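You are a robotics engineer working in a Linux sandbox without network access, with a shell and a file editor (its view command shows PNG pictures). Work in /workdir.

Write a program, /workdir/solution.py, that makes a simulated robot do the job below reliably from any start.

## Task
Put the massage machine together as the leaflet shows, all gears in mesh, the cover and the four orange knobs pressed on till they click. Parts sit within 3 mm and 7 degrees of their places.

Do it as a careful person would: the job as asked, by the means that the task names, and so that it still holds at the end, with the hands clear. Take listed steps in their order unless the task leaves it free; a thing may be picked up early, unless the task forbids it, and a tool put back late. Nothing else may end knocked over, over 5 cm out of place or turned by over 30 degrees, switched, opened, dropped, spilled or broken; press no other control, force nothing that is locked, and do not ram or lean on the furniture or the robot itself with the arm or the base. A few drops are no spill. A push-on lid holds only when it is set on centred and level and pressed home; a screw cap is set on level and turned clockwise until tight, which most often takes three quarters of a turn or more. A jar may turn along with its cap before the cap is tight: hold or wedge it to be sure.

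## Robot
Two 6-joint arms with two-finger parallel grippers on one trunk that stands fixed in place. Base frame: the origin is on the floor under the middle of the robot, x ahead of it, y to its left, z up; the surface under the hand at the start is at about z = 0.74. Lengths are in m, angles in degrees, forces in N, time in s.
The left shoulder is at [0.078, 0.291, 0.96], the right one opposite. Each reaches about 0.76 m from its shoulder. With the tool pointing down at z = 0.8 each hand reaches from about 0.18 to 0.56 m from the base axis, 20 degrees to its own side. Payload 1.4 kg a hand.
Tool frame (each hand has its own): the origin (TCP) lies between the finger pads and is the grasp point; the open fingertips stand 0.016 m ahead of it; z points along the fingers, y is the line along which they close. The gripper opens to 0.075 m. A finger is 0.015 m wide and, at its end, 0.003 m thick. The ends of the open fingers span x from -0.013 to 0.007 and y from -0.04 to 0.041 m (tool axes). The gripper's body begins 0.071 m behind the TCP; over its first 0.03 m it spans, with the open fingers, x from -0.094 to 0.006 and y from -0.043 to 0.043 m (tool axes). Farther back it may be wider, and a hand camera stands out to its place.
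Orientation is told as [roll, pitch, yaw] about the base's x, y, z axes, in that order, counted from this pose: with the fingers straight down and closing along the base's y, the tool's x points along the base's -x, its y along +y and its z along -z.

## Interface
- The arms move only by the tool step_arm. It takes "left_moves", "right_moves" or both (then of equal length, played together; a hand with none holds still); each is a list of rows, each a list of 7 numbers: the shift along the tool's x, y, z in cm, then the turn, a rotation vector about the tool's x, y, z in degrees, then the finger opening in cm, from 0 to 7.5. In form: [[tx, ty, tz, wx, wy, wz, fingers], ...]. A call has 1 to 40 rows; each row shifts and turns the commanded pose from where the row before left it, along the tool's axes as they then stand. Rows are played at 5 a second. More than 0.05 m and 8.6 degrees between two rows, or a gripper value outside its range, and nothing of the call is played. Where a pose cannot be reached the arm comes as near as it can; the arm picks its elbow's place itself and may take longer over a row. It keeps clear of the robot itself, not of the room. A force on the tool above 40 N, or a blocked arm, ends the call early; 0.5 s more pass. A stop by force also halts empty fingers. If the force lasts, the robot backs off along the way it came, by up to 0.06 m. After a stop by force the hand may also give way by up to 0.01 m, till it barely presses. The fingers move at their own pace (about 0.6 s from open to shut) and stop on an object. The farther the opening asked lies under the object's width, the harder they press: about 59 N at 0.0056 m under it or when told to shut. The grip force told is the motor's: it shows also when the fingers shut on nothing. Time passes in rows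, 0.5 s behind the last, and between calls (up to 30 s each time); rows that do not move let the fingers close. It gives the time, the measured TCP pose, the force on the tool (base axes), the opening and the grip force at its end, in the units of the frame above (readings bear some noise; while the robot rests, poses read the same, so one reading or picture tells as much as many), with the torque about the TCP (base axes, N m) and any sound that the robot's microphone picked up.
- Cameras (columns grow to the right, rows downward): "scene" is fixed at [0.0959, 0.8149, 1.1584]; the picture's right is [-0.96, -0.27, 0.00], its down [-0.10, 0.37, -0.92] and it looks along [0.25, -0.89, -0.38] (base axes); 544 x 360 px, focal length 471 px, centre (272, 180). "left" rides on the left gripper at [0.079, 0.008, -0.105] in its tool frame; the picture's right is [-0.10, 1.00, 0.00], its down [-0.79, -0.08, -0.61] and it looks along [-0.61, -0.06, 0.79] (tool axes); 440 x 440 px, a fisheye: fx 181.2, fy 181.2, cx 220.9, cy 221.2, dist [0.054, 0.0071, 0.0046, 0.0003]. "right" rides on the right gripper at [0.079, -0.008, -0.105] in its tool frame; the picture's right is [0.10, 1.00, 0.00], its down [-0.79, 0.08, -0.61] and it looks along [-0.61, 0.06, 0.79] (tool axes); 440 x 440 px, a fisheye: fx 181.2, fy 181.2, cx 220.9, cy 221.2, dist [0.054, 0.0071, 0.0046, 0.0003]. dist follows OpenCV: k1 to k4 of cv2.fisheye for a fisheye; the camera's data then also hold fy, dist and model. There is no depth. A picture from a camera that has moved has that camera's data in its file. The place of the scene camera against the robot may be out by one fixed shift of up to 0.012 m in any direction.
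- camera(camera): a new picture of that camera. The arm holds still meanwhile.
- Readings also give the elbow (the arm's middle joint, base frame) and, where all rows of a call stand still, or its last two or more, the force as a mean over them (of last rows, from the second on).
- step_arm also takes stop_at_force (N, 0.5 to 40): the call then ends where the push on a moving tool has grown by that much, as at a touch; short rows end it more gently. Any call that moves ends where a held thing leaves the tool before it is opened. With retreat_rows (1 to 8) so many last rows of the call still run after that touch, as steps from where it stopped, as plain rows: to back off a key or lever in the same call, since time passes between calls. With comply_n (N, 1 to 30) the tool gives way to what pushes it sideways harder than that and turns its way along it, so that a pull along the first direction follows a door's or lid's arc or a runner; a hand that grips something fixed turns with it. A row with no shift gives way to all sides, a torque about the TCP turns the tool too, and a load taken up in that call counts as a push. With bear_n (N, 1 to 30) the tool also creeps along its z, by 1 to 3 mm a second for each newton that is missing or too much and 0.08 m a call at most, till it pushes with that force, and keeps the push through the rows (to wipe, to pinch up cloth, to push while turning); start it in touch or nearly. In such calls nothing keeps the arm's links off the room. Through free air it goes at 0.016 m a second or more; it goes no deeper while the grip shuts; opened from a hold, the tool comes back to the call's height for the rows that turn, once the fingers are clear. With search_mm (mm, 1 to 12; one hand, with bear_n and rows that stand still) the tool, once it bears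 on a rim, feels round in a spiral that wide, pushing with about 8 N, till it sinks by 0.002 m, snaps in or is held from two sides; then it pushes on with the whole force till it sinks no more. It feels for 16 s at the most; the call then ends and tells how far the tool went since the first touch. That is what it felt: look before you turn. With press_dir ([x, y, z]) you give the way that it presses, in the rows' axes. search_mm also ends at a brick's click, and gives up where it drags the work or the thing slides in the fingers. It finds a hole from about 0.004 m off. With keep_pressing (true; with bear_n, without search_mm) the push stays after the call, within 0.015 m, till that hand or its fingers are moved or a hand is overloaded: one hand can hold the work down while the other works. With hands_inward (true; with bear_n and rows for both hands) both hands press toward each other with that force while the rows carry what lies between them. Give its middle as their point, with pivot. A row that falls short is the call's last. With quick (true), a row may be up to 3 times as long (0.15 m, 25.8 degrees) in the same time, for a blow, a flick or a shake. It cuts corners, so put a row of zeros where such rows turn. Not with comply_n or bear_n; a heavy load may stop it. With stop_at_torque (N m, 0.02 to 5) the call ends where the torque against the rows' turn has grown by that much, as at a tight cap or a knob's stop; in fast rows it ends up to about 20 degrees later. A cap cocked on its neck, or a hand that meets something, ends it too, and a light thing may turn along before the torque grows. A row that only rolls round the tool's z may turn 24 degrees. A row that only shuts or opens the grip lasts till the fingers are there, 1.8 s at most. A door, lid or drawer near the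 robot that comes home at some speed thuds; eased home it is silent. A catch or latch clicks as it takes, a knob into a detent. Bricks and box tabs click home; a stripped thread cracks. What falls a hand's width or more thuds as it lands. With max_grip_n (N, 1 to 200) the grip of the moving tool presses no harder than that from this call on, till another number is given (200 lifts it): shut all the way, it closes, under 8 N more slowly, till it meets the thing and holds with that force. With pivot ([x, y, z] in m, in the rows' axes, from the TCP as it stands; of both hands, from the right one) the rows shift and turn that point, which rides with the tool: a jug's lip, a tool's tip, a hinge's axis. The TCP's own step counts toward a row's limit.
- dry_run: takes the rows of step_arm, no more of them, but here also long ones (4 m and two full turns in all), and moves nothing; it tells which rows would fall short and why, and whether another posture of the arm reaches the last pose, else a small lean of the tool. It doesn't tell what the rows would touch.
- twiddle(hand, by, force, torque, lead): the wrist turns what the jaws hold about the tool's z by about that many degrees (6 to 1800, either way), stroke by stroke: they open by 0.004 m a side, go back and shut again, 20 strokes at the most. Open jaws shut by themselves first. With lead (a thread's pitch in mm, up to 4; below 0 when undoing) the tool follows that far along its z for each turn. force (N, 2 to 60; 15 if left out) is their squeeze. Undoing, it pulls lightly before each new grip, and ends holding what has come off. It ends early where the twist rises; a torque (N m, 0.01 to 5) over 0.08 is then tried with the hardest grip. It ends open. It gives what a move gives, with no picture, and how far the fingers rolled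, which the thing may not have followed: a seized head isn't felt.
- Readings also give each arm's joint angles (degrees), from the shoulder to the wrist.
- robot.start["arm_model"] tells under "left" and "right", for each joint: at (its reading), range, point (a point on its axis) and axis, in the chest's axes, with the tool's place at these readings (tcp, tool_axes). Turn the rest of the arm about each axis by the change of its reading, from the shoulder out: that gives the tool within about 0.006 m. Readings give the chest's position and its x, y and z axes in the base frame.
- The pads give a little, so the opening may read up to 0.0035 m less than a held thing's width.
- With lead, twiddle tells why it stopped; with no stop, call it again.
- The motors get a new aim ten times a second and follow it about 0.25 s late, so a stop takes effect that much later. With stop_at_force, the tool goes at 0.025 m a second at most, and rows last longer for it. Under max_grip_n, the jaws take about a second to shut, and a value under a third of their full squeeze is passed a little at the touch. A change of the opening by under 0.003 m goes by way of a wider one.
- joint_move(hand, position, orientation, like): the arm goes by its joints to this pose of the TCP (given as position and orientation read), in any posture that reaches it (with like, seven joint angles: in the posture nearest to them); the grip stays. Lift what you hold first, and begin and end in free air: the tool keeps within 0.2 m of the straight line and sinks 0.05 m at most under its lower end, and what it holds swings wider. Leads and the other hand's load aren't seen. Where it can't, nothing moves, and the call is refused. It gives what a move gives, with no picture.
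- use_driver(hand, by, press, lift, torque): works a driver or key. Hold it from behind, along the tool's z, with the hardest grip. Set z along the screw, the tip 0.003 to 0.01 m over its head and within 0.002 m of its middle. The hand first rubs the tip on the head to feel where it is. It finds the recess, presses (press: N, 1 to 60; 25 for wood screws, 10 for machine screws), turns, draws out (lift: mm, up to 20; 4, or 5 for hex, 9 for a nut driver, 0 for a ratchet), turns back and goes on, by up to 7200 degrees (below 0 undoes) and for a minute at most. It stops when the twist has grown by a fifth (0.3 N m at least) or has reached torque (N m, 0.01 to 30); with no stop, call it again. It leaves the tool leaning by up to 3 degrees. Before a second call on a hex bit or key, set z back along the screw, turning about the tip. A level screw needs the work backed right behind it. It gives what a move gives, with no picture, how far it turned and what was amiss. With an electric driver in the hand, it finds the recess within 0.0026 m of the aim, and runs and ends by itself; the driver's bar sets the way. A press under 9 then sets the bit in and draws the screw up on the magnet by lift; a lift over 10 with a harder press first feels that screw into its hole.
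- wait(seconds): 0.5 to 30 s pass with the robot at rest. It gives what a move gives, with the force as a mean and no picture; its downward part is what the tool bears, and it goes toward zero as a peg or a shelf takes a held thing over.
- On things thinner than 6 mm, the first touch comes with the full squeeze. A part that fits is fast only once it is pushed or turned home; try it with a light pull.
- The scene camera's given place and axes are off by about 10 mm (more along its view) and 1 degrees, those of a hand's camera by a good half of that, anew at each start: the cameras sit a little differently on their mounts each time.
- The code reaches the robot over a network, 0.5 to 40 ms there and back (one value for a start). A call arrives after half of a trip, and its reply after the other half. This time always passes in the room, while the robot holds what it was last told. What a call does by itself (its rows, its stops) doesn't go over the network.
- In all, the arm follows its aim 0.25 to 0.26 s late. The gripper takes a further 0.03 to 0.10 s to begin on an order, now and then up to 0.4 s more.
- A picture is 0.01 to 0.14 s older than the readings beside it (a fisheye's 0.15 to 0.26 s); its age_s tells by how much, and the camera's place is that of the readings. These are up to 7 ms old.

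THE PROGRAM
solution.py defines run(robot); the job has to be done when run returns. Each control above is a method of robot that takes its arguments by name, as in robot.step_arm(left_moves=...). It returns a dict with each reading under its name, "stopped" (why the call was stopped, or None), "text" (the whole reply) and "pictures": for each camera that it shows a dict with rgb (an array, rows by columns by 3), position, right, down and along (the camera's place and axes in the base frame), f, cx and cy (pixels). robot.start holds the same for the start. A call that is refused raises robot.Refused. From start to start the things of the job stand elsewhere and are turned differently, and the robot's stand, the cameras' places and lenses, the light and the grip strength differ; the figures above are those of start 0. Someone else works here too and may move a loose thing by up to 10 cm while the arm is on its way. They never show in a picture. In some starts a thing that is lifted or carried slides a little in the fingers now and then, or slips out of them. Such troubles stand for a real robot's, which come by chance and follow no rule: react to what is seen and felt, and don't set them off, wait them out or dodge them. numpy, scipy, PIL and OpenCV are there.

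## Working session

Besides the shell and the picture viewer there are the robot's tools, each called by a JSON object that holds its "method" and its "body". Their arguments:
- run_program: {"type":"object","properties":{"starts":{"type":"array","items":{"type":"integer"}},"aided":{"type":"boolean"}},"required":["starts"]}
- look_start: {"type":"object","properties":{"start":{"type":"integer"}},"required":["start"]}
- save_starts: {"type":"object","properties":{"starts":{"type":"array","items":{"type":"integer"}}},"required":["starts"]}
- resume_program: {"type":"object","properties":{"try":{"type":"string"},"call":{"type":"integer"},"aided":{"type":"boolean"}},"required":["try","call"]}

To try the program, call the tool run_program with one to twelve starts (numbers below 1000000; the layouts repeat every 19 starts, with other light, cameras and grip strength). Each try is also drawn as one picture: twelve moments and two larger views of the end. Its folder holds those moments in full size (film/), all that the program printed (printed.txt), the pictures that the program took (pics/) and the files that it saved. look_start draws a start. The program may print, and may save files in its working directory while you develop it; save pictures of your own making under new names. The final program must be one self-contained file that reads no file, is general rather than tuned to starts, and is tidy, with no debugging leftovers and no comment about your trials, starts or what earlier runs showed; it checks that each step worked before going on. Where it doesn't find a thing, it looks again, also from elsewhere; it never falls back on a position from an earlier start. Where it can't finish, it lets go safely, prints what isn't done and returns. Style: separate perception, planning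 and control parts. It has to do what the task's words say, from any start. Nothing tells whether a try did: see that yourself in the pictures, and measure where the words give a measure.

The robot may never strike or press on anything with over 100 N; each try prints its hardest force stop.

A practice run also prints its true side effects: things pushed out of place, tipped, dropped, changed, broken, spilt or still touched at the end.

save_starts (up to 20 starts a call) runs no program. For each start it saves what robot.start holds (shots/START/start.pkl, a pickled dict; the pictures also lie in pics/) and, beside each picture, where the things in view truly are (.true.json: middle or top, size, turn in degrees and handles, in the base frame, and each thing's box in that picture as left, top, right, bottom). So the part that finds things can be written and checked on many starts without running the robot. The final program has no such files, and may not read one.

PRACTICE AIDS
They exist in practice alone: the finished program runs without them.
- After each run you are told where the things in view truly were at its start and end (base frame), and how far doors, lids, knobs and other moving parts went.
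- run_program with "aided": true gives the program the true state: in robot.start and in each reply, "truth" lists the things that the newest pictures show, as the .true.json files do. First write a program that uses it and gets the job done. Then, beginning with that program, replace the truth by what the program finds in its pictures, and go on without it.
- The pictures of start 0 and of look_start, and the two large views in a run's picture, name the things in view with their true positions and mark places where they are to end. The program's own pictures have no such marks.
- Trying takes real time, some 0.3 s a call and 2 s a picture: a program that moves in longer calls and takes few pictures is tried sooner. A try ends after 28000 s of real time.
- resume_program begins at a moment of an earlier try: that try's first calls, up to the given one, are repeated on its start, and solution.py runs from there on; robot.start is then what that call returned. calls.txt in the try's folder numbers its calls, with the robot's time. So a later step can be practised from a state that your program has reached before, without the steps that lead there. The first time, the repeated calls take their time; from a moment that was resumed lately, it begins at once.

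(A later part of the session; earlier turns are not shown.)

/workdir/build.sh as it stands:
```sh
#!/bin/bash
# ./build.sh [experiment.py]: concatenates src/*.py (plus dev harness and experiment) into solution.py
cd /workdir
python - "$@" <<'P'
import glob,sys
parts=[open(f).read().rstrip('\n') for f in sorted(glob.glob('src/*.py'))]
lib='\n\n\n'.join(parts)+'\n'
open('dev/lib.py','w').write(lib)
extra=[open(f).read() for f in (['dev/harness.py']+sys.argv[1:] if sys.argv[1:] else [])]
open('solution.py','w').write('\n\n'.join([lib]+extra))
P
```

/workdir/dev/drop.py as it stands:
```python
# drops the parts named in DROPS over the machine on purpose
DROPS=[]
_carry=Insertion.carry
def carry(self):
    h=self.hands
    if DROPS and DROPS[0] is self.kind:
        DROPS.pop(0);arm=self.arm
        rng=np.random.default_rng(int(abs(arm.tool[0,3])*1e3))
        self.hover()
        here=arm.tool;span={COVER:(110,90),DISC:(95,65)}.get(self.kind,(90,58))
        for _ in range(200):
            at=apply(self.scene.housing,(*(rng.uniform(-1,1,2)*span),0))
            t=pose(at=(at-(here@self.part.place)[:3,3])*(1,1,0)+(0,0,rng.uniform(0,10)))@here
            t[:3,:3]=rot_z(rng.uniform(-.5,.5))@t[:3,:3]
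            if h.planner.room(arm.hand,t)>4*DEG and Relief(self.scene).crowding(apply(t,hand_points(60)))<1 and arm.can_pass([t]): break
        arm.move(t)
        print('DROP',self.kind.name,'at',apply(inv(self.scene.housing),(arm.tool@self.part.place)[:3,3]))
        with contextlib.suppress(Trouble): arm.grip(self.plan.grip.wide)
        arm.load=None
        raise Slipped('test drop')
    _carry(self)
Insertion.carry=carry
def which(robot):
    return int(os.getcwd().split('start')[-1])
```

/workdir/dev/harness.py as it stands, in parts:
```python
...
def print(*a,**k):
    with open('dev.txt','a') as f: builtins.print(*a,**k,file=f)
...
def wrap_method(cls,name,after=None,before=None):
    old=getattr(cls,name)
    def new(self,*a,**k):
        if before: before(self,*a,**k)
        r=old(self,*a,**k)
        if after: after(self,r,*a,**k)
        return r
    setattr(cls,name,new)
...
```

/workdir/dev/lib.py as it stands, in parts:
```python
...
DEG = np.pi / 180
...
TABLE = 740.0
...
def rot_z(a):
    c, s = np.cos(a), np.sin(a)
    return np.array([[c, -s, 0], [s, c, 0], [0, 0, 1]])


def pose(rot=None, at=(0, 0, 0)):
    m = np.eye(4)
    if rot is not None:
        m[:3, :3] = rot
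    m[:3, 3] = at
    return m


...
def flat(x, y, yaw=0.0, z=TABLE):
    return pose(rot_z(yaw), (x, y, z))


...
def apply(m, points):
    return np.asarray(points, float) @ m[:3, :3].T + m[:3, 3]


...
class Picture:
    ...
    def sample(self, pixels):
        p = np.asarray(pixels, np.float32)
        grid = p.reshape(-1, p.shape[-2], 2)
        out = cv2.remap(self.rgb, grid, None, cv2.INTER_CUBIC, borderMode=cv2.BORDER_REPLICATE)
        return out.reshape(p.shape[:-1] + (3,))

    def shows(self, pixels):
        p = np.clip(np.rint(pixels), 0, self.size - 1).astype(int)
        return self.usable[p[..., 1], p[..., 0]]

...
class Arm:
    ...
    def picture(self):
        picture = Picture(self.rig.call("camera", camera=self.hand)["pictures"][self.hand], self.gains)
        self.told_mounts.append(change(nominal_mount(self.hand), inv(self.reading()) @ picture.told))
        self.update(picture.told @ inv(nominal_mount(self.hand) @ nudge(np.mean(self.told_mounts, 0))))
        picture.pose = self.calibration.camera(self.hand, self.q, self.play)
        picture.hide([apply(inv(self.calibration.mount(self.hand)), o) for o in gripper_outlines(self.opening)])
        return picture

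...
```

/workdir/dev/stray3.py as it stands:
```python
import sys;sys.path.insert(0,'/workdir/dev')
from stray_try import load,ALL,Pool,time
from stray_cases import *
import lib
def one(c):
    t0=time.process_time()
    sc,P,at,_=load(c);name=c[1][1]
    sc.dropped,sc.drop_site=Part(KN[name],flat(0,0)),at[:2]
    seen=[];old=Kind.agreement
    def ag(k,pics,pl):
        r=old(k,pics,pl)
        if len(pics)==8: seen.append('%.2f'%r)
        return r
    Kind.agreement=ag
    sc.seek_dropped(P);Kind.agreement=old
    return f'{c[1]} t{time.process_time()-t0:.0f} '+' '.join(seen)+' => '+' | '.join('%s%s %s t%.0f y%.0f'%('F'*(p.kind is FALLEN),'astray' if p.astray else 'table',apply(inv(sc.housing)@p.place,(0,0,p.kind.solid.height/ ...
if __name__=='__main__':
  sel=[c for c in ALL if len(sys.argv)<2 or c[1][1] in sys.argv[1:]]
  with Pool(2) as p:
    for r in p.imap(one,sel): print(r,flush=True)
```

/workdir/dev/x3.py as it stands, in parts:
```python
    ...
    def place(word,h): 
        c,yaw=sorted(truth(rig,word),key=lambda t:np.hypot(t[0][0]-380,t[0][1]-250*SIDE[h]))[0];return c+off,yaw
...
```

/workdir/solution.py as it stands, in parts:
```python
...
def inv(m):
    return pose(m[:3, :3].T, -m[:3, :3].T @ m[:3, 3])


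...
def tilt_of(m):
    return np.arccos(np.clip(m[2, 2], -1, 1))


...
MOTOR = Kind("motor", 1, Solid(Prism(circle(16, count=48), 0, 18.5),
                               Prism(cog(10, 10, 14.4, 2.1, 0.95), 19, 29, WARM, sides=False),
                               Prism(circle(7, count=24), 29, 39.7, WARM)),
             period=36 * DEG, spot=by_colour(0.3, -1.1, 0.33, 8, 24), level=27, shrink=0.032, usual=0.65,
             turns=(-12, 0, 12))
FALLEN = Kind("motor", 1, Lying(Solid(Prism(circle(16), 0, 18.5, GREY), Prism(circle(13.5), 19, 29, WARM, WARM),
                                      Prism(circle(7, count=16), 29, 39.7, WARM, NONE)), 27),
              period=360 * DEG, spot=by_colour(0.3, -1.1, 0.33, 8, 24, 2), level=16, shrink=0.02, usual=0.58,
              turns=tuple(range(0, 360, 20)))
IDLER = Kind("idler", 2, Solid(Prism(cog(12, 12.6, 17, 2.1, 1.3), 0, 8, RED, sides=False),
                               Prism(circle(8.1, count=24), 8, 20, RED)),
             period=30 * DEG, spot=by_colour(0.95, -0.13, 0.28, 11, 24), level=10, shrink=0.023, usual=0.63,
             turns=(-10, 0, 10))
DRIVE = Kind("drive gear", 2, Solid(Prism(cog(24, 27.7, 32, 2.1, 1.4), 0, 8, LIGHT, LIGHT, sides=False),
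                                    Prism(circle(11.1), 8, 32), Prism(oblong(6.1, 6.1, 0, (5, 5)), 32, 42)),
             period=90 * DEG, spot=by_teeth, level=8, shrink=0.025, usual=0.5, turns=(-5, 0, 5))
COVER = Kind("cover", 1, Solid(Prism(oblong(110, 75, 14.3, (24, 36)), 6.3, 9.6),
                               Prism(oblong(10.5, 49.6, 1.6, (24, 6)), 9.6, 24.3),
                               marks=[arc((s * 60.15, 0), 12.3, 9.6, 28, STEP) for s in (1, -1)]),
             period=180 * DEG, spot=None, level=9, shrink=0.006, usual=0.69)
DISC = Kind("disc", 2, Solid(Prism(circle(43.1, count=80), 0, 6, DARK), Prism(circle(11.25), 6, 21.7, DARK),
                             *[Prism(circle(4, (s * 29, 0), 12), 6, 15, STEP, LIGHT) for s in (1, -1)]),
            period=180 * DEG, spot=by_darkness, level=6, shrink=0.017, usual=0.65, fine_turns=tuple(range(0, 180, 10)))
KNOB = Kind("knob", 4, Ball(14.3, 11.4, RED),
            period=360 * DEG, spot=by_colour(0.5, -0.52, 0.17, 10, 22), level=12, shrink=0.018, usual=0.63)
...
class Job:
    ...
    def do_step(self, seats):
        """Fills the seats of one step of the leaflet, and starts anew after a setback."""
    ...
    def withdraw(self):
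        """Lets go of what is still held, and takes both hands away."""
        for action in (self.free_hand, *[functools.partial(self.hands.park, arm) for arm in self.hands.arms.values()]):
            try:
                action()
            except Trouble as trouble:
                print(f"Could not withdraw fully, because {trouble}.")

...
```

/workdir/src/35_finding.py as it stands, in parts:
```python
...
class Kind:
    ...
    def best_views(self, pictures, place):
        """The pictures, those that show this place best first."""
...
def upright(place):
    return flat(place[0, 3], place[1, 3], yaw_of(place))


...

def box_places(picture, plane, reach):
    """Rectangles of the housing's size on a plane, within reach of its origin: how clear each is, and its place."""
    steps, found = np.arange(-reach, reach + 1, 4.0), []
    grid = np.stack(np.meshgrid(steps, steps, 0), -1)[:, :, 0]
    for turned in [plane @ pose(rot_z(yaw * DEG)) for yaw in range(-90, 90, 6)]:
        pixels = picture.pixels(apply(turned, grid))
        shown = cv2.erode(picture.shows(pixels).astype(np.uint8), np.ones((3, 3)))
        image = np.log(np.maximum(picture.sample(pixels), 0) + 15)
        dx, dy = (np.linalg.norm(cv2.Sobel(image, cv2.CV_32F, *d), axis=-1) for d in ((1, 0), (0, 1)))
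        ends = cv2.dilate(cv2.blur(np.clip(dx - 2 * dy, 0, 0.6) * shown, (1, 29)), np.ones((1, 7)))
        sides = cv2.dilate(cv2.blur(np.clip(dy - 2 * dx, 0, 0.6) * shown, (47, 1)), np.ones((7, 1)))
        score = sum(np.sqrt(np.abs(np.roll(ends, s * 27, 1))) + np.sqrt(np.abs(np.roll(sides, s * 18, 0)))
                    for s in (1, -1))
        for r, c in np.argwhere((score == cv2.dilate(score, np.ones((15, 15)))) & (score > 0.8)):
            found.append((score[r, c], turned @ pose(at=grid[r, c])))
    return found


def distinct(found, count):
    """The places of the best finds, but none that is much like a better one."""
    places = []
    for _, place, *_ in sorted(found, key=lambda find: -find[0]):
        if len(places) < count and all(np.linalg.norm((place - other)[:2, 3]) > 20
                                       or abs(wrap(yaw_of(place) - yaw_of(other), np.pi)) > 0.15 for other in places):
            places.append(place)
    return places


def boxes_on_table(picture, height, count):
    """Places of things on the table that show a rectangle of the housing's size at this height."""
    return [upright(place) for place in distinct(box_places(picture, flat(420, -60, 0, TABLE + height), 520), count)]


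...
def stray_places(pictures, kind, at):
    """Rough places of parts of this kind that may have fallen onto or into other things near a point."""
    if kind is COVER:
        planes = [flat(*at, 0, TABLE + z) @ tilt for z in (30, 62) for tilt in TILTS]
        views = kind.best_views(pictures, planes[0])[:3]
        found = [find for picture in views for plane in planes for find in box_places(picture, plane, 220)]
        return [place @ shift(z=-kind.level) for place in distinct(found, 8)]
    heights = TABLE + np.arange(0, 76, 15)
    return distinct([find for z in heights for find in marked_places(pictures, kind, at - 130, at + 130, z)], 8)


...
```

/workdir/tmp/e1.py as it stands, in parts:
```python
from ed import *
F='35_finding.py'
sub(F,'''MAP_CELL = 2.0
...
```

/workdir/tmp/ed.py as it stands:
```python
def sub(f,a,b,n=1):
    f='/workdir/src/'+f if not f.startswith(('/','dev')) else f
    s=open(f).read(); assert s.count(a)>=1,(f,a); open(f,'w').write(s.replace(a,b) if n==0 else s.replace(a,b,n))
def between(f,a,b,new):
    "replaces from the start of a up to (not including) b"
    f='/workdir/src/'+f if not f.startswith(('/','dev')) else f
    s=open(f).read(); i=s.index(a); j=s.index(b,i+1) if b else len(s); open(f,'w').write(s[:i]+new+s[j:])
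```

```bash
cd /workdir/tmp; export OMP_NUM_THREADS=1 OPENBLAS_NUM_THREADS=1; cat > e3.py <<'E'
from ed import *
F='35_finding.py'
between(F,'def box_places(','def distinct(','''def straight_edges(picture, points):
    """How clearly the picture shows, on a grid of points, an end and a side of the housing through each."""
    pixels = picture.pixels(points)
    shown = cv2.erode(picture.shows(pixels).astype(np.uint8), np.ones((3, 3)))
    image = np.log(np.maximum(picture.sample(pixels), 0) + 15)
    dx, dy = (np.linalg.norm(cv2.Sobel(image, cv2.CV_32F, *d), axis=-1) for d in ((1, 0), (0, 1)))
    return (cv2.dilate(cv2.blur(np.clip(dx - 2 * dy, 0, 0.6) * shown, (1, 29)), np.ones((1, 7))),
            cv2.dilate(cv2.blur(np.clip(dy - 2 * dx, 0, 0.6) * shown, (47, 1)), np.ones((7, 1))))


def box_places(pictures, plane, reach):
    """Rectangles of the housing's size on a plane, within reach of its origin: how clear each is, and its place."""
    steps, found = np.arange(-reach, reach + 1, 4.0), []
    grid = np.stack(np.meshgrid(steps, steps, 0), -1)[:, :, 0]
    for turned in [plane @ pose(rot_z(yaw * DEG)) for yaw in range(-90, 90, 6)]:
        ends, sides = np.sqrt(np.abs([straight_edges(picture, apply(turned, grid)) for picture in pictures])).mean(0)
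        score = sum(np.roll(ends, s * 27, 1) + np.roll(sides, s * 18, 0) for s in (1, -1))
        for r, c in np.argwhere((score == cv2.dilate(score, np.ones((15, 15)))) & (score > 0.8)):
            found.append((score[r, c], turned @ pose(at=grid[r, c])))
    return found


''')
sub(F,'box_places(picture, flat(420, -60, 0, TABLE + height), 520)','box_places([picture], flat(420, -60, 0, TABLE + height), 520)')
sub(F,'''    return [upright(place) for place in distinct(box_places([picture], flat(420, -60, 0, TABLE + height), 520), count)]
''','''    found = box_places([picture], flat(420, -60, 0, TABLE + height), 520)
    return [upright(place) for place in distinct(found, count)]
''')
sub(F,'''        views = kind.best_views(pictures, planes[0])[:3]
        found = [find for picture in views for plane in planes for find in box_places(picture, plane, 220)]
''','''        views = kind.best_views(pictures, planes[0])[:5]
        found = [find for plane in planes for find in box_places(views, plane, 220)]
''')
E
python e3.py; cd ..; ./build.sh; cd dev; time python stray3.py cover
```

```text
(1, 'cover', 106) t18 0.99 0.30 0.34 0.26 0.24 0.23 0.19 0.31 => astray [-8 45 69] t14 y-69
(4, 'cover', 85) t18 0.27 1.19 0.34 0.34 0.31 0.31 0.26 0.35 => table [269 -31  12] t0 y82
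(7, 'cover', 122) t19 1.09 0.34 0.37 0.32 0.27 0.30 0.29 0.34 => astray [58 32 69] t15 y-87
(10, 'cover', 99) t20 1.01 0.21 0.20 0.21 0.26 0.19 0.20 0.43 => astray [-19  16  75] t11 y-68
(13, 'cover', 109) t19 0.99 0.36 0.28 0.39 0.28 0.31 0.38 0.34 => astray [26 59 64] t14 y82
real	0m57.242s
user	1m35.335s
sys	0m0.164s
```

```bash
cd /workdir; export OMP_NUM_THREADS=1 OPENBLAS_NUM_THREADS=1; cat > dev/x22.py <<'E'
def which(robot):
    return int(os.getcwd().split('start')[-1])
def _run(robot):
    s=which(robot);job=Job(robot);bat,mot,i1,i2,dri,cov,dis,kno=job.steps
    steps,drops=[([dri,cov,dis,kno[:1]],[COVER,DISC,DISC,KNOB]),([dri,cov,dis],[COVER,COVER,DISC,DISC]),([bat,mot,i1,i2,dri],[MOTOR,IDLER,DRIVE])][s%3]
    DROPS.extend(drops)
    try:
        for seats in steps: job.do_step(seats)
        print('ALL DONE')
    except Trouble as t: print('Stopped',t);builtins.print('Stopped',t)
    job.withdraw()
E
cat >> dev/harness.py <<'E'
wrap_method(Scene,'seek_dropped',lambda s,r,*a:print('STRAYS',s.dropped.kind.name,[('astray' if p.astray else 'table','F'*(p.kind is FALLEN),apply(inv(s.housing),p.place[:3,3]).round().tolist(),round(tilt_of(p.place)/DEG)) for p in s.loose]))
E
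cat dev/drop.py dev/x22.py > dev/xx.py; ./build.sh dev/xx.py; python -c "import ast;ast.parse(open('solution.py').read())"
```

```text
(no output)
```

{"method": "run_program", "body": {"starts": [0,1,2,3,5,7,9,10,11,13,14,15], "aided": true}}

```text
start 0: the program ran to its end; ended at 734 s after 383 calls; force stops 0; side effects: km knob11 on the floor; picture: runs/032_start0/film.png
truly, at the start (base frame, m): machine housing middle [0.361, 0.04, 0.765], turned -90.0 degrees; gear motor middle [0.522, -0.121, 0.76], turned 42.0 degrees; battery pack middle [0.498, -0.191, 0.757], turned 132.0 degrees; idler gear middle [0.561, 0.234, 0.75], turned -72.0 degrees; drive gear middle [0.439, 0.347, 0.761], turned -103.0 degrees; kneading disc middle [0.424, 0.213, 0.751], turned -93.0 degrees; idler gear middle [0.688, -0.163, 0.75], turned -63.0 degrees; drive gear middle [0.517, 0.023, 0.761], turned -70.0 degrees; kneading disc middle [0.294, 0.31, 0.751], turned 76.0 degrees; massage knob middle [0.233, 0.223, 0.753], turned 96.0 degrees; massage knob middle [0.247, 0.153, 0.753], turned 87.0 degrees; massage knob middle [0.216, -0.078, 0.753], turned 108.0 degrees; massage knob middle [0.428, -0.14, 0.753], turned 3.0 degrees; machine cover middle [0.303, -0.236, 0.752], turned 100.0 degrees; machine leaflet middle [0.71, 0.09, 0.873], turned -92.0 degrees
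truly, at the end (base frame, m): machine housing middle [0.361, 0.04, 0.765], turned -90.0 degrees; gear motor middle [0.522, -0.121, 0.76], turned 42.0 degrees; battery pack middle [0.498, -0.191, 0.757], turned 132.0 degrees; idler gear middle [0.561, 0.234, 0.75], turned -72.0 degrees; kneading disc middle [0.361, 0.101, 0.809], turned -90.0 degrees; kneading disc middle [0.361, -0.02, 0.809], turned 8.0 degrees; massage knob middle [0.361, 0.073, 0.819], turned -40.0 degrees; massage knob middle [0.247, 0.153, 0.753], turned 87.0 degrees; massage knob middle [0.216, -0.078, 0.753], turned 108.0 degrees; machine cover middle [0.361, 0.04, 0.798], turned 90.0 degrees; green plug middle [0.459, -0.624, 0.748], turned 1.0 degrees

start 1: the program ran to its end; ended at 724 s after 366 calls; force stops 0; side effects: none; picture: runs/032_start1/film.png
truly, at the start (base frame, m): machine housing middle [0.455, 0.02, 0.765], turned -90.0 degrees; gear motor middle [0.435, 0.348, 0.76], turned -136.0 degrees; battery pack middle [0.603, -0.156, 0.757], turned -115.0 degrees; idler gear middle [0.575, 0.36, 0.75], turned -84.0 degrees; drive gear middle [0.588, 0.143, 0.761], turned -94.0 degrees; kneading disc middle [0.519, 0.254, 0.751], turned -87.0 degrees; idler gear middle [0.654, -0.265, 0.75], turned -45.0 degrees; drive gear middle [0.587, -0.024, 0.761], turned -91.0 degrees; kneading disc middle [0.405, 0.221, 0.751], turned -99.0 degrees; massage knob middle [0.324, 0.098, 0.753], turned -166.0 degrees; massage knob middle [0.581, 0.073, 0.753], turned 4.0 degrees; massage knob middle [0.309, 0.043, 0.753], turned 154.0 degrees; massage knob middle [0.331, -0.05, 0.753], turned 100.0 degrees; machine cover middle [0.432, -0.221, 0.752],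 turned 166.0 degrees
truly, at the end (base frame, m): machine housing middle [0.455, 0.02, 0.765], turned -90.0 degrees; gear motor middle [0.435, 0.348, 0.76], turned -136.0 degrees; battery pack middle [0.603, -0.156, 0.757], turned -115.0 degrees; idler gear middle [0.575, 0.36, 0.75], turned -84.0 degrees; kneading disc middle [0.455, -0.04, 0.809], turned -172.0 degrees; idler gear middle [0.654, -0.265, 0.75], turned -45.0 degrees; kneading disc middle [0.456, 0.08, 0.809], turned 89.0 degrees; massage knob middle [0.324, 0.098, 0.753], turned -166.0 degrees; massage knob middle [0.581, 0.073, 0.753], turned 4.0 degrees; massage knob middle [0.308, 0.042, 0.753], turned 149.0 degrees; massage knob middle [0.331, -0.05, 0.753], turned 100.0 degrees; machine cover middle [0.455, 0.02, 0.798], turned -90.0 degrees; green plug middle [0.559, -0.624, 0.748], turned 1.0 degrees

start 2: the simulator could not run this start; take another

start 3: the program ran to its end; ended at 759 s after 380 calls; force stops 0; side effects: none; picture: runs/032_start3/film.png
truly, at the start (base frame, m): machine housing middle [0.312, 0.049, 0.765], turned -88.0 degrees; gear motor middle [0.435, 0.051, 0.76], turned -83.0 degrees; battery pack middle [0.544, -0.244, 0.757], turned -5.0 degrees; idler gear middle [0.474, 0.216, 0.75], turned -73.0 degrees; drive gear middle [0.463, 0.127, 0.761], turned -75.0 degrees; kneading disc middle [0.352, 0.252, 0.751], turned -90.0 degrees; idler gear middle [0.445, -0.233, 0.75], turned -77.0 degrees; drive gear middle [0.458, -0.144, 0.761], turned -114.0 degrees; kneading disc middle [0.225, 0.304, 0.751], turned -17.0 degrees; massage knob middle [0.537, 0.279, 0.753], turned -67.0 degrees; massage knob middle [0.179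, 0.14, 0.753], turned 106.0 degrees; massage knob middle [0.206, 0.213, 0.753], turned 65.0 degrees; massage knob middle [0.188, -0.021, 0.753], turned 20.0 degrees; machine cover middle [0.267, -0.185, 0.752], turned 4.0 degrees; machine leaflet middle [0.642, 0.023, 0.873], turned -84.0 degrees
truly, at the end (base frame, m): machine housing middle [0.312, 0.049, 0.765], turned -88.0 degrees; gear motor middle [0.437, 0.051, 0.76], turned -83.0 degrees; battery pack middle [0.544, -0.244, 0.757], turned -5.0 degrees; idler gear middle [0.474, 0.216, 0.75], turned -73.0 degrees; kneading disc middle [0.31, 0.109, 0.809], turned -89.0 degrees; idler gear middle [0.445, -0.233, 0.75], turned -77.0 degrees; kneading disc middle [0.314, -0.01, 0.809], turned 9.0 degrees; massage knob middle [0.309, 0.138, 0.819], turned 75.0 degrees; massage knob middle [0.427, -0.002, 0.753], turned 49.0 degrees; massage knob middle [0.206, 0.213, 0.753], turned 65.0 degrees; massage knob middle [0.413, -0.072, 0.753], turned 8.0 degrees; machine cover middle [0.312, 0.049, 0.798], turned 92.0 degrees; green plug middle [0.409, -0.624, 0.748], turned 1.0 degrees; black plug middle [0.493, -0.626, 0.748], turned 1.0 degrees; yellow plug middle [0.579, -0.624, 0.748], turned 179.0 degrees

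start 5: the program ran to its end; ended at 2315 s after 909 calls; force stops 0; side effects: none; picture: runs/032_start5/film.png
truly, at the start (base frame, m): machine housing middle [0.345, 0.038, 0.765], turned -89.0 degrees; gear motor middle [0.556, 0.249, 0.76], turned 15.0 degrees; battery pack middle [0.552, -0.145, 0.757], turned -63.0 degrees; idler gear middle [0.492, 0.287, 0.75], turned -76.0 degrees; drive gear middle [0.49, 0.115, 0.761], turned -37.0 degrees; kneading disc middle [0.395, 0.309, 0.751], turned 100.0 degrees; idler gear middle [0.511, -0.235, 0.75], turned -158.0 degrees; drive gear middle [0.457, -0.121, 0.761], turned 1.0 degrees; kneading disc middle [0.264, 0.22, 0.751], turned -90.0 degrees; massage knob middle [0.22, 0.142, 0.753], turned 160.0 degrees; massage knob middle [0.262, 0.302, 0.753], turned -34.0 degrees; massage knob middle [0.231, 0.079, 0.753], turned -49.0 degrees; massage knob middle [0.382, 0.213, 0.753], turned -113.0 degrees; machine cover middle [0.35, -0.289, 0.752], turned -2.0 degrees
truly, at the end (base frame, m): machine housing middle [0.345, 0.038, 0.765], turned -89.0 degrees; gear motor middle [0.373, 0.054, 0.767], turned -145.0 degrees; battery pack middle [0.302, 0.037, 0.764], turned -89.0 degrees; idler gear middle [0.345, 0.053, 0.777], turned -103.0 degrees; drive gear middle [0.49, 0.115, 0.761], turned -37.0 degrees; kneading disc middle [0.395, 0.309, 0.751], turned 100.0 degrees; idler gear middle [0.365, 0.009, 0.759], turned 53.0 degrees; drive gear middle [0.457, -0.121, 0.761], turned 1.0 degrees; kneading disc middle [0.264, 0.22, 0.751], turned -90.0 degrees; massage knob middle [0.22, 0.142, 0.753], turned 160.0 degrees; massage knob middle [0.262, 0.302, 0.753], turned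 -34.0 degrees; massage knob middle [0.231, 0.079, 0.753], turned -49.0 degrees; massage knob middle [0.382, 0.213, 0.753], turned -113.0 degrees; machine cover middle [0.35, -0.289, 0.752], turned -2.0 degrees; green plug middle [0.459, -0.624, 0.748], turned 1.0 degrees
Stopped no idler was found within reach

start 7: the program ran to its end; ended at 2320 s after 811 calls; force stops 0; side effects: none; picture: runs/032_start7/film.png
truly, at the start (base frame, m): machine housing middle [0.453, -0.203, 0.765], turned -88.0 degrees; gear motor middle [0.631, 0.106, 0.76], turned 128.0 degrees; battery pack middle [0.611, -0.067, 0.757], turned 3.0 degrees; idler gear middle [0.492, 0.171, 0.75], turned -112.0 degrees; drive gear middle [0.614, 0.015, 0.761], turned 0.0 degrees; kneading disc middle [0.488, 0.025, 0.751], turned -90.0 degrees; idler gear middle [0.595, -0.143, 0.75], turned 126.0 degrees; drive gear middle [0.719, -0.43, 0.761], turned -105.0 degrees; kneading disc middle [0.372, 0.089, 0.751], turned -68.0 degrees; massage knob middle [0.313, -0.175, 0.753], turned 87.0 degrees; massage knob middle [0.398, -0.015, 0.753], turned 37.0 degrees; massage knob middle [0.33, -0.002, 0.753], turned 56.0 degrees; massage knob middle [0.32, -0.119, 0.753], turned -129.0 degrees; machine cover middle [0.474, -0.443, 0.752], turned 171.0 degrees
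truly, at the end (base frame, m): machine housing middle [0.49, -0.157, 0.765], turned -93.0 degrees; gear motor middle [0.631, 0.106, 0.76], turned 128.0 degrees; battery pack middle [0.611, -0.067, 0.757], turned 3.0 degrees; idler gear middle [0.492, 0.171, 0.75], turned -112.0 degrees; drive gear middle [0.486, -0.218, 0.788], turned 4.0 degrees; kneading disc middle [0.488, 0.025, 0.751], turned -90.0 degrees; drive gear middle [0.493, -0.097, 0.788], turned -4.0 degrees; kneading disc middle [0.372, 0.089, 0.751], turned -68.0 degrees; massage knob middle [0.313, -0.175, 0.753], turned 87.0 degrees; massage knob middle [0.398, -0.015, 0.753], turned 37.0 degrees; massage knob middle [0.33, -0.002, 0.753], turned 56.0 degrees; massage knob middle [0.32, -0.119, 0.753], turned -129.0 degrees; machine cover middle [0.445, -0.022, 0.793], turned -101.0 degrees
Stopped no cover was found within reach

start 9: the program ran to its end; ended at 1040 s after 502 calls; force stops 0; side effects: none; picture: runs/032_start9/film.png
truly, at the start (base frame, m): machine housing middle [0.508, -0.111, 0.765], turned -88.0 degrees; gear motor middle [0.363, 0.058, 0.76], turned 20.0 degrees; battery pack middle [0.694, -0.258, 0.757], turned 179.0 degrees; idler gear middle [0.446, 0.069, 0.75], turned 137.0 degrees; drive gear middle [0.653, 0.149, 0.761], turned -177.0 degrees; kneading disc middle [0.657, 0.01, 0.751], turned -82.0 degrees; idler gear middle [0.708, -0.386, 0.75], turned 59.0 degrees; drive gear middle [0.662, -0.116, 0.761], turned -20.0 degrees; kneading disc middle [0.418, 0.21, 0.751], turned 115.0 degrees; massage knob middle [0.368, -0.076, 0.753], turned 85.0 degrees; massage knob middle [0.573, 0.176, 0.753], turned -153.0 degrees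; massage knob middle [0.377, -0.14, 0.753], turned 106.0 degrees; massage knob middle [0.381, -0.205, 0.753], turned 81.0 degrees; machine cover middle [0.511, -0.377, 0.752], turned -14.0 degrees
truly, at the end (base frame, m): machine housing middle [0.508, -0.111, 0.765], turned -88.0 degrees; gear motor middle [0.363, 0.058, 0.76], turned 20.0 degrees; battery pack middle [0.694, -0.258, 0.757], turned 179.0 degrees; idler gear middle [0.446, 0.069, 0.75], turned 137.0 degrees; kneading disc middle [0.51, -0.17, 0.809], turned -169.0 degrees; idler gear middle [0.708, -0.386, 0.75], turned 59.0 degrees; kneading disc middle [0.505, -0.049, 0.809], turned 125.0 degrees; massage knob middle [0.505, -0.075, 0.818], turned 113.0 degrees; massage knob middle [0.573, 0.176, 0.753], turned -153.0 degrees; massage knob middle [0.377, -0.14, 0.753], turned 106.0 degrees; massage knob middle [0.381, -0.205, 0.753], turned 81.0 degrees; machine cover middle [0.508, -0.111, 0.798], turned -88.0 degrees

start 10: the program ran to its end; ended at 2143 s after 763 calls; force stops 0; side effects: none; picture: runs/032_start10/film.png
truly, at the start (base frame, m): machine housing middle [0.411, -0.01, 0.765], turned -90.0 degrees; gear motor middle [0.553, 0.002, 0.76], turned -104.0 degrees; battery pack middle [0.541, -0.241, 0.757], turned -22.0 degrees; idler gear middle [0.434, 0.274, 0.75], turned 170.0 degrees; drive gear middle [0.591, 0.273, 0.761], turned 75.0 degrees; kneading disc middle [0.431, 0.179, 0.751], turned -94.0 degrees; idler gear middle [0.49, -0.171, 0.75], turned 59.0 degrees; drive gear middle [0.596, -0.086, 0.761], turned -72.0 degrees; kneading disc middle [0.312, 0.213, 0.751], turned -172.0 degrees; massage knob middle [0.593, 0.197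, 0.753], turned 128.0 degrees; massage knob middle [0.296, 0.06, 0.753], turned 34.0 degrees; massage knob middle [0.292, -0.043, 0.753], turned 85.0 degrees; massage knob middle [0.281, -0.118, 0.753], turned 74.0 degrees; machine cover middle [0.347, -0.296, 0.752], turned 174.0 degrees
truly, at the end (base frame, m): machine housing middle [0.411, -0.01, 0.765], turned -90.0 degrees; gear motor middle [0.553, 0.002, 0.76], turned -104.0 degrees; battery pack middle [0.541, -0.241, 0.757], turned -22.0 degrees; idler gear middle [0.434, 0.274, 0.75], turned 170.0 degrees; drive gear middle [0.411, 0.051, 0.788], turned 90.0 degrees; kneading disc middle [0.431, 0.179, 0.751], turned -94.0 degrees; idler gear middle [0.49, -0.171, 0.75], turned 59.0 degrees; drive gear middle [0.411, -0.07, 0.788], turned -82.0 degrees; kneading disc middle [0.312, 0.213, 0.751], turned -172.0 degrees; massage knob middle [0.593, 0.197, 0.753], turned 128.0 degrees; massage knob middle [0.296, 0.06, 0.753], turned 34.0 degrees; massage knob middle [0.321, -0.105, 0.753], turned 72.0 degrees; machine cover middle [0.274, -0.024, 0.769], turned 90.0 degrees; green plug middle [0.509, -0.674, 0.748], turned 1.0 degrees
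Stopped no cover was found within reach

start 11: the simulator could not run this start; take another

start 13: the program ran to its end; ended at 846 s after 399 calls; force stops 0; side effects: none; picture: runs/032_start13/film.png
truly, at the start (base frame, m): machine housing middle [0.361, -0.01, 0.765], turned -90.0 degrees; gear motor middle [0.545, 0.192, 0.76], turned 43.0 degrees; battery pack middle [0.494, -0.338, 0.757], turned -88.0 degrees; idler gear middle [0.498, -0.071, 0.75], turned 83.0 degrees; drive gear middle [0.509, 0.093, 0.761], turned -95.0 degrees; kneading disc middle [0.42, 0.329, 0.751], turned 179.0 degrees; idler gear middle [0.595, -0.289, 0.75], turned 113.0 degrees; drive gear middle [0.508, -0.163, 0.761], turned -35.0 degrees; kneading disc middle [0.257, 0.177, 0.751], turned -89.0 degrees; massage knob middle [0.339, 0.301, 0.753], turned -147.0 degrees; massage knob middle [0.382, 0.15, 0.753], turned -13.0 degrees; massage knob middle [0.226, -0.018, 0.753], turned -35.0 degrees; massage knob middle [0.248, -0.086, 0.753], turned 96.0 degrees; machine cover middle [0.324, -0.217, 0.752], turned -2.0 degrees; machine leaflet middle [0.697, 0.056, 0.873], turned -89.0 degrees
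truly, at the end (base frame, m): machine housing middle [0.361, -0.01, 0.765], turned -90.0 degrees; gear motor middle [0.545, 0.192, 0.76], turned 43.0 degrees; battery pack middle [0.494, -0.338, 0.757], turned -88.0 degrees; idler gear middle [0.495, -0.071, 0.751], turned 83.0 degrees; drive gear middle [0.361, 0.05, 0.788], turned 88.0 degrees; kneading disc middle [0.361, 0.05, 0.809], turned -2.0 degrees; idler gear middle [0.595, -0.289, 0.75], turned 113.0 degrees; drive gear middle [0.361, -0.07, 0.788], turned -84.0 degrees; kneading disc middle [0.361, -0.07, 0.809], turned -174.0 degrees; massage knob middle [0.339, 0.301, 0.753], turned -147.0 degrees; massage knob middle [0.382, 0.15, 0.753], turned -13.0 degrees; massage knob middle [0.226, -0.018, 0.753], turned -35.0 degrees; massage knob middle [0.465, -0.004, 0.753], turned -100.0 degrees; machine cover middle [0.361, -0.01, 0.798], turned -90.0 degrees; green plug middle [0.459, -0.674, 0.748], turned 1.0 degrees; black plug middle [0.543, -0.676, 0.748], turned 1.0 degrees

start 14: the simulator could not run this start; take another

start 15: the simulator could not run this start; take another
```

```bash
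cd /workdir; ls runs/032_*; for s in 2 11 14 15; do echo == $s; tail -3 runs/032_start$s/dev.txt | cut -c1-200; done; for s in 0 1 3 5 7 9 10 13; do echo == $s; grep -E "^(DROP|STRAYS|Trying|Stopped|ALL|Could|Trace)|PICK" runs/032_start$s/dev.txt | cut -c1-150 | head -40; done
```

```text
runs/032_start0:
calls.txt
dev.txt
film
film.png
log.pkl
pics
printed.txt
solution.py

runs/032_start1:
calls.txt
dev.txt
film
film.png
log.pkl
pics
printed.txt
solution.py

runs/032_start10:
calls.txt
dev.txt
film
film.png
log.pkl
pics
printed.txt
solution.py

runs/032_start11:
dev.txt
pics
printed.txt
solution.py

runs/032_start13:
calls.txt
dev.txt
film
film.png
log.pkl
pics
printed.txt
solution.py

runs/032_start14:
dev.txt
pics
printed.txt
solution.py

runs/032_start15:
dev.txt
pics
printed.txt
solution.py

runs/032_start2:
dev.txt
pics
printed.txt
solution.py

runs/032_start3:
calls.txt
dev.txt
film
film.png
log.pkl
pics
printed.txt
solution.py

runs/032_start5:
calls.txt
dev.txt
film
film.png
log.pkl
pics
printed.txt
solution.py

runs/032_start7:
calls.txt
dev.txt
film
film.png
log.pkl
pics
printed.txt
solution.py

runs/032_start9:
calls.txt
dev.txt
film
film.png
log.pkl
pics
printed.txt
solution.py
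== 2
  votes [  6.1  -2.8 -12.1 -16.4 -12.2  -8. ]
stock [('mot', 501, -66), ('idl', 473, 250), ('idl', 652, -304), ('dri', 635, -111), ('dri', 603, 203), ('cov', 419, -374), ('dis', 486, 125), ('dis', 362, 249), ('kno', 424, -243), ('kno', 325, 32), 
Trying again, because no motor was found within reach.
== 11
stock [('mot', 507, 11), ('idl', 608, -309), ('idl', 584, 183), ('dri', 626, -124), ('dri', 610, 99), ('cov', 448, -286), ('dis', 474, 168), ('dis', 365, 120), ('kno', 323, 13), ('kno', 370, 195), ('k
Trying again, because no motor was found within reach.
STRAYS motor [('astray', 'F', [-65.0, 59.0, 7.0], 3)]
== 14
  #337 home? drive gear [-0.1 -0.   1.4 -0.   0.5  0.9] true [-0.1  0.  -0.2 -0.   1. ]
DONE drive gear [-0.  -0.1  1.1 -0.4 -0.5  0.6] true [-0.1  0.  -0.2 -0.   0. ]
Trying again, because no drive gear was found within reach.
== 15
STRAYS knob [('table', '', [60.0, -150.0, 0.0], 0), ('table', '', [-126.0, -165.0, 0.0], 0), ('table', '', [-134.0, -57.0, 0.0], 0)]
stock [('kno', 322, -98), ('kno', 317, 89), ('kno', 425, 92), ('bat', 572, -240), ('mot', 586, -53), ('idl', 646, -226), ('idl', 515, 109)] housing [475.3 -45.4] -93 missing ['knob']
STRAYS knob [('table', '', [60.0, -150.0, 0.0], 0), ('table', '', [-126.0, -165.0, 0.0], 0), ('table', '', [-135.0, -57.0, 0.0], 0)]
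== 0
#32 t79 PICK drive gear left lean 0 heading 77 width 22 cost 0.3 
#54 t104 PICK drive gear left lean 20 heading 20 width 22 cost 1.5 
#79 t137 PICK cover right lean 0 heading 10 width 21 cost 0.0 
DROP cover at [27.3 86.3 79.6]
Trying again, because test drop.
STRAYS cover [('astray', '', [30.0, 96.0, 37.0], 22)]
#124 t245 PICK cover left lean 30 heading -20 width 21 cost 3.0 
#150 t278 PICK disc left lean 0 heading 42 width 22.5 cost 1.0 
DROP disc at [-29.2  43.5  89.3]
Trying again, because test drop.
STRAYS disc [('astray', '', [-31.0, 43.0, 65.0], 14)]
#194 t373 PICK disc left lean 0 heading -41 width 22.5 cost 1.0 
DROP disc at [-57.7   8.8  95.6]
Trying again, because test drop.
STRAYS disc [('astray', '', [-57.0, 8.0, 66.0], 17)]
#238 t463 PICK disc right lean 20 heading 41 width 22.5 cost 2.5 
#259 t493 PICK disc left lean 0 heading 91 width 22.5 cost 1.0 
#283 t527 PICK knob right lean 10 heading 0 width 28.6 cost 0.6 
DROP knob at [ 58.1 -16.  106.1]
Trying again, because test drop.
STRAYS knob [('table', '', [118.0, -144.0, 0.0], 0)]
STRAYS knob [('table', '', [118.0, -146.0, 0.0], 0)]
#358 t694 PICK knob left lean 0 heading 60 width 28.6 cost 1.3 
ALL DONE
== 1
#32 t79 PICK drive gear left lean 20 heading -4 width 22 cost 1.5 
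#60 t125 PICK drive gear right lean 50 heading 30 width 22 cost 4.7 via table
#78 t150 PICK drive gear right lean 20 heading 8 width 22 cost 1.5 
#104 t179 PICK cover right lean 20 heading 77 width 21 cost 1.2 
DROP cover at [107.  -11.3  78.7]
Trying again, because test drop.
STRAYS cover [('astray', '', [136.0, -18.0, 37.0], 20)]
#147 t279 PICK cover right lean 20 heading -17 width 21 cost 1.5 
DROP cover at [-22.9 -78.2  80.2]
Trying again, because test drop.
STRAYS cover [('astray', '', [-21.0, -75.0, 47.0], 16)]
#191 t385 PICK cover right lean 20 heading 163 width 21 cost 4.0 
#236 t458 PICK disc left lean 0 heading 37 width 22.5 cost 1.0 
DROP disc at [-81.5  31.1  97.2]
Trying again, because test drop.
STRAYS disc [('table', '', [-233.0, 66.0, 0.0], 0), ('astray', '', [-81.0, 32.0, 63.0], 11)]
#279 t554 PICK disc left lean 20 heading -79 width 22.5 cost 2.5 
DROP disc at [-35.4  25.5  95.8]
Trying again, because test drop.
STRAYS disc [('astray', '', [-47.0, 39.0, 66.0], 15)]
#325 t655 PICK disc left lean 20 heading -15 width 22.5 cost 2.2 
#346 t687 PICK disc left lean 20 heading 63 width 22.5 cost 2.2 
ALL DONE
== 3
#34 t85 PICK knob right lean -4 heading -0 width 28.6 cost 6.1 via table
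#51 t117 PICK knob right lean -4 heading -0 width 28.6 cost 6.1 via table
#69 t145 PICK drive gear left lean 0 heading 15 width 22 cost 1.0 
#92 t174 PICK drive gear right lean 0 heading 67 width 22 cost 1.0 
#114 t198 PICK cover right lean 0 heading 95 width 21 cost 0.3 
DROP cover at [-36.7   0.5  83.5]
Trying again, because test drop.
STRAYS cover [('astray', '', [-36.0, -11.0, 63.0], 12)]
#159 t310 PICK cover right lean 10 heading 172 width 21 cost 2.3 
#183 t345 PICK disc left lean 0 heading 60 width 22.5 cost 1.0 
DROP disc at [-48.7 -43.3  90.4]
Trying again, because test drop.
STRAYS disc [('astray', '', [-51.0, -49.0, 63.0], 12)]
#226 t444 PICK disc left lean 0 heading 23 width 22.5 cost 1.0 
DROP disc at [ 7.8 50.7 96.9]
Trying again, because test drop.
STRAYS disc [('astray', '', [7.0, 80.0, 51.0], 32)]
#269 t537 PICK disc left lean 20 heading 5 width 22.5 cost 3.3 
#291 t563 PICK disc left lean -8 heading -46 width 22.5 cost 2.5 
#312 t606 PICK knob left lean 0 heading 75 width 28.6 cost 0.3 
DROP knob at [-71.5  52.5 101.5]
Trying again, because test drop.
STRAYS knob [('astray', '', [-72.0, 64.0, 54.0], 0), ('table', '', [56.0, 114.0, 0.0], 0)]
#357 t720 PICK knob left lean 0 heading 0 width 28.6 cost 0.6 
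ALL DONE
== 5
#31 t72 PICK battery right lean 10 heading 27 width 52 cost 1.7 
#53 t103 PICK motor left lean 0 heading 92 width 14 cost 0.0 
DROP motor at [79.7  6.  53.7]
Trying again, because test drop.
STRAYS motor [('astray', '', [87.0, 12.0, 7.0], 1)]
#95 t191 PICK motor right lean 0 heading 95 width 14 cost 0.6 
#117 t218 PICK idler right lean 0 heading -8 width 16 cost 1.0 
DROP idler at [-12.5  57.1  68.4]
Trying again, because test drop.
STRAYS idler []
STRAYS idler []
STRAYS idler []
#218 t458 PICK idler left lean 0 heading -15 width 16 cost 1.0 
Trying again, because no idler was found within reach.
STRAYS idler []
STRAYS idler []
STRAYS idler []
Trying again, because no idler was found within reach.
STRAYS idler []
STRAYS idler []
STRAYS idler []
Trying again, because no idler was found within reach.
STRAYS idler []
STRAYS idler []
STRAYS idler []
Trying again, because no idler was found within reach.
STRAYS idler []
STRAYS idler []
STRAYS idler []
Trying again, because no idler was found within reach.
STRAYS idler []
STRAYS idler []
STRAYS idler []
Trying again, because no idler was found within reach.
STRAYS idler []
STRAYS idler []
STRAYS idler []
Trying again, because no idler was found within reach.
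STRAYS idler []
STRAYS idler []
== 7
#35 t98 PICK drive gear right lean 40 heading 14 width 22 cost 4.7 via table
#56 t136 PICK drive gear right lean 20 heading 1 width 22 cost 1.5 
Trying again, because the drive gear is not between the fingers.
#63 t149 PICK drive gear right lean 20 heading 32 width 22 cost 2.2 
#88 t186 PICK drive gear right lean 50 heading -31 width 22 cost 4.4 via table
#104 t212 PICK drive gear right lean 0 heading -63 width 22 cost 1.0 
#126 t241 PICK cover right lean 10 heading -99 width 21 cost 0.3 
DROP cover at [-99.8 -50.4  71.3]
Trying again, because test drop.
STRAYS cover [('astray', '', [-129.0, -52.0, 42.0], 17)]
STRAYS cover [('astray', '', [-128.0, -52.0, 42.0], 17)]
STRAYS cover [('astray', '', [-128.0, -52.0, 42.0], 17)]
Trying again, because no cover was found within reach.
STRAYS cover [('astray', '', [-129.0, -51.0, 42.0], 17)]
STRAYS cover [('astray', '', [-129.0, -52.0, 42.0], 17)]
STRAYS cover [('astray', '', [-129.0, -51.0, 43.0], 17)]
Trying again, because no cover was found within reach.
STRAYS cover [('astray', '', [-129.0, -51.0, 42.0], 17)]
STRAYS cover [('astray', '', [-128.0, -54.0, 42.0], 17)]
STRAYS cover [('astray', '', [-128.0, -53.0, 42.0], 17)]
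Trying again, because no cover was found within reach.
STRAYS cover [('astray', '', [-129.0, -52.0, 42.0], 17)]
STRAYS cover [('astray', '', [-128.0, -52.0, 42.0], 17)]
STRAYS cover []
Trying again, because no cover was found within reach.
STRAYS cover []
STRAYS cover []
STRAYS cover []
Trying again, because no cover was found within reach.
STRAYS cover [('astray', '', [-129.0, -52.0, 42.0], 17)]
STRAYS cover [('astray', '', [-129.0, -51.0, 42.0], 17)]
STRAYS cover [('astray', '', [-129.0, -52.0, 42.0], 17)]
Trying again, because no cover was found within reach.
STRAYS cover []
STRAYS cover []
STRAYS cover []
Trying again, because no cover was found within reach.
STRAYS cover [('astray', '', [-129.0, -51.0, 42.0], 17)]
STRAYS cover [('astray', '', [-129.0, -51.0, 42.0], 17)]
STRAYS cover []
== 9
#34 t89 PICK drive gear right lean 40 heading 10 width 22 cost 4.9 via table
#54 t121 PICK drive gear right lean 20 heading -13 width 22 cost 2.2 
#76 t155 PICK drive gear left lean 40 heading 3 width 22 cost 6.1 via table
#94 t183 PICK drive gear right lean 30 heading 25 width 22 cost 3.3 
#117 t211 PICK cover right lean 10 heading 76 width 21 cost 0.3 
DROP cover at [-65.7 -66.5  74.5]
Trying again, because test drop.
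STRAYS cover [('astray', '', [-65.0, -64.0, 53.0], 14)]
STRAYS cover [('astray', '', [-66.0, -64.0, 53.0], 14)]
#189 t394 PICK cover right lean 10 heading 2 width 21 cost 0.3 
#218 t447 PICK disc left lean 30 heading -16 width 22.5 cost 3.7 
DROP disc at [-36.6 -22.   92.2]
Trying again, because test drop.
STRAYS disc [('table', '', [-114.0, 151.0, 0.0], 0), ('astray', '', [-49.0, -35.0, 66.0], 16)]
#261 t513 PICK disc right lean 10 heading 42 width 22.5 cost 1.3 
DROP disc at [ 5.4 11.9 94.5]
Trying again, because test drop.
STRAYS disc [('table', '', [-114.0, 153.0, 0.0], 0), ('astray', '', [6.0, 12.0, 70.0], 1)]
#304 t627 PICK disc right lean 20 heading -39 width 22.5 cost 2.2 
#326 t672 PICK disc left lean 50 heading -37 width 22.5 cost 5.7 via table
#346 t710 PICK disc right lean 20 heading 70 width 22.5 cost 2.2 
#370 t771 PICK knob right lean 20 heading -0 width 28.6 cost 1.5 
DROP knob at [-24.5 -40.6  96.6]
Trying again, because test drop.
STRAYS knob [('table', '', [89.0, -131.0, 0.0], 0), ('table', '', [24.0, -132.0, 0.0], 0), ('astray', '', [-26.0, -45.0, 54.0], 0)]
#413 t870 PICK knob right lean -24 heading 135 width 28.6 cost 8.0 
Trying again, because the knob has left its seat.
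STRAYS knob [('table', '', [24.0, -132.0, 0.0], 0), ('table', '', [89.0, -131.0, 0.0], 0), ('astray', '', [-38.0, 16.0, 69.0], 0)]
#480 t1001 PICK knob right lean 20 heading -30 width 28.6 cost 2.5 
ALL DONE
== 10
#32 t79 PICK drive gear left lean 20 heading -60 width 22 cost 2.2 
#58 t112 PICK drive gear right lean 30 heading 18 width 22 cost 3.7 
#78 t135 PICK cover right lean 0 heading 84 width 21 cost 0.0 
DROP cover at [  7.9 -66.5  74.4]
Trying again, because test drop.
STRAYS cover []
STRAYS cover []
STRAYS cover []
Trying again, because no cover was found within reach.
STRAYS cover []
STRAYS cover []
STRAYS cover []
Trying again, because no cover was found within reach.
STRAYS cover [('astray', '', [14.0, -131.0, 18.0], 26)]
STRAYS cover []
STRAYS cover []
Trying again, because no cover was found within reach.
STRAYS cover []
STRAYS cover []
STRAYS cover []
Trying again, because no cover was found within reach.
STRAYS cover [('astray', '', [15.0, -132.0, 17.0], 26)]
STRAYS cover []
STRAYS cover []
Trying again, because no cover was found within reach.
STRAYS cover []
STRAYS cover []
STRAYS cover []
Trying again, because no cover was found within reach.
STRAYS cover []
STRAYS cover []
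STRAYS cover []
Trying again, because no cover was found within reach.
STRAYS cover [('astray', '', [15.0, -133.0, 17.0], 25)]
STRAYS cover []
STRAYS cover []
Stopped no cover was found within reach
== 13
#32 t81 PICK knob left lean 20 heading -165 width 28.6 cost 5.5 via table
#49 t109 PICK drive gear left lean 0 heading 85 width 22 cost 0.8 
#78 t150 PICK drive gear right lean 0 heading 53 width 22 cost 1.0 
#98 t172 PICK cover right lean 0 heading 88 width 21 cost 0.0 
DROP cover at [-2.4 -8.7 80.8]
Trying again, because test drop.
STRAYS cover [('astray', '', [-2.0, -6.0, 64.0], 11)]
#141 t274 PICK cover right lean 0 heading 27 width 21 cost 0.0 
DROP cover at [ 4.2 47.6 82.7]
Trying again, because test drop.
STRAYS cover [('astray', '', [0.0, 88.0, 41.0], 21)]
STRAYS cover [('astray', '', [-0.0, 88.0, 41.0], 21)]
STRAYS cover [('astray', '', [-0.0, 88.0, 41.0], 21)]
#241 t508 PICK cover right lean 30 heading 31 width 21 cost 3.0 
#268 t555 PICK disc left lean 0 heading -46 width 22.5 cost 1.0 
DROP disc at [ 63.8 -17.9  87.8]
Trying again, because test drop.
STRAYS disc [('astray', '', [64.0, -21.0, 65.0], 14)]
#311 t670 PICK disc right lean 0 heading 82 width 22.5 cost 1.0 
DROP disc at [58.8 61.7 92.9]
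Trying again, because test drop.
STRAYS disc [('astray', '', [59.0, 62.0, 53.0], 0)]
#354 t778 PICK disc right lean 0 heading -42 width 22.5 cost 1.3 
#376 t810 PICK disc right lean 20 heading 107 width 22.5 cost 2.2 
ALL DONE
```

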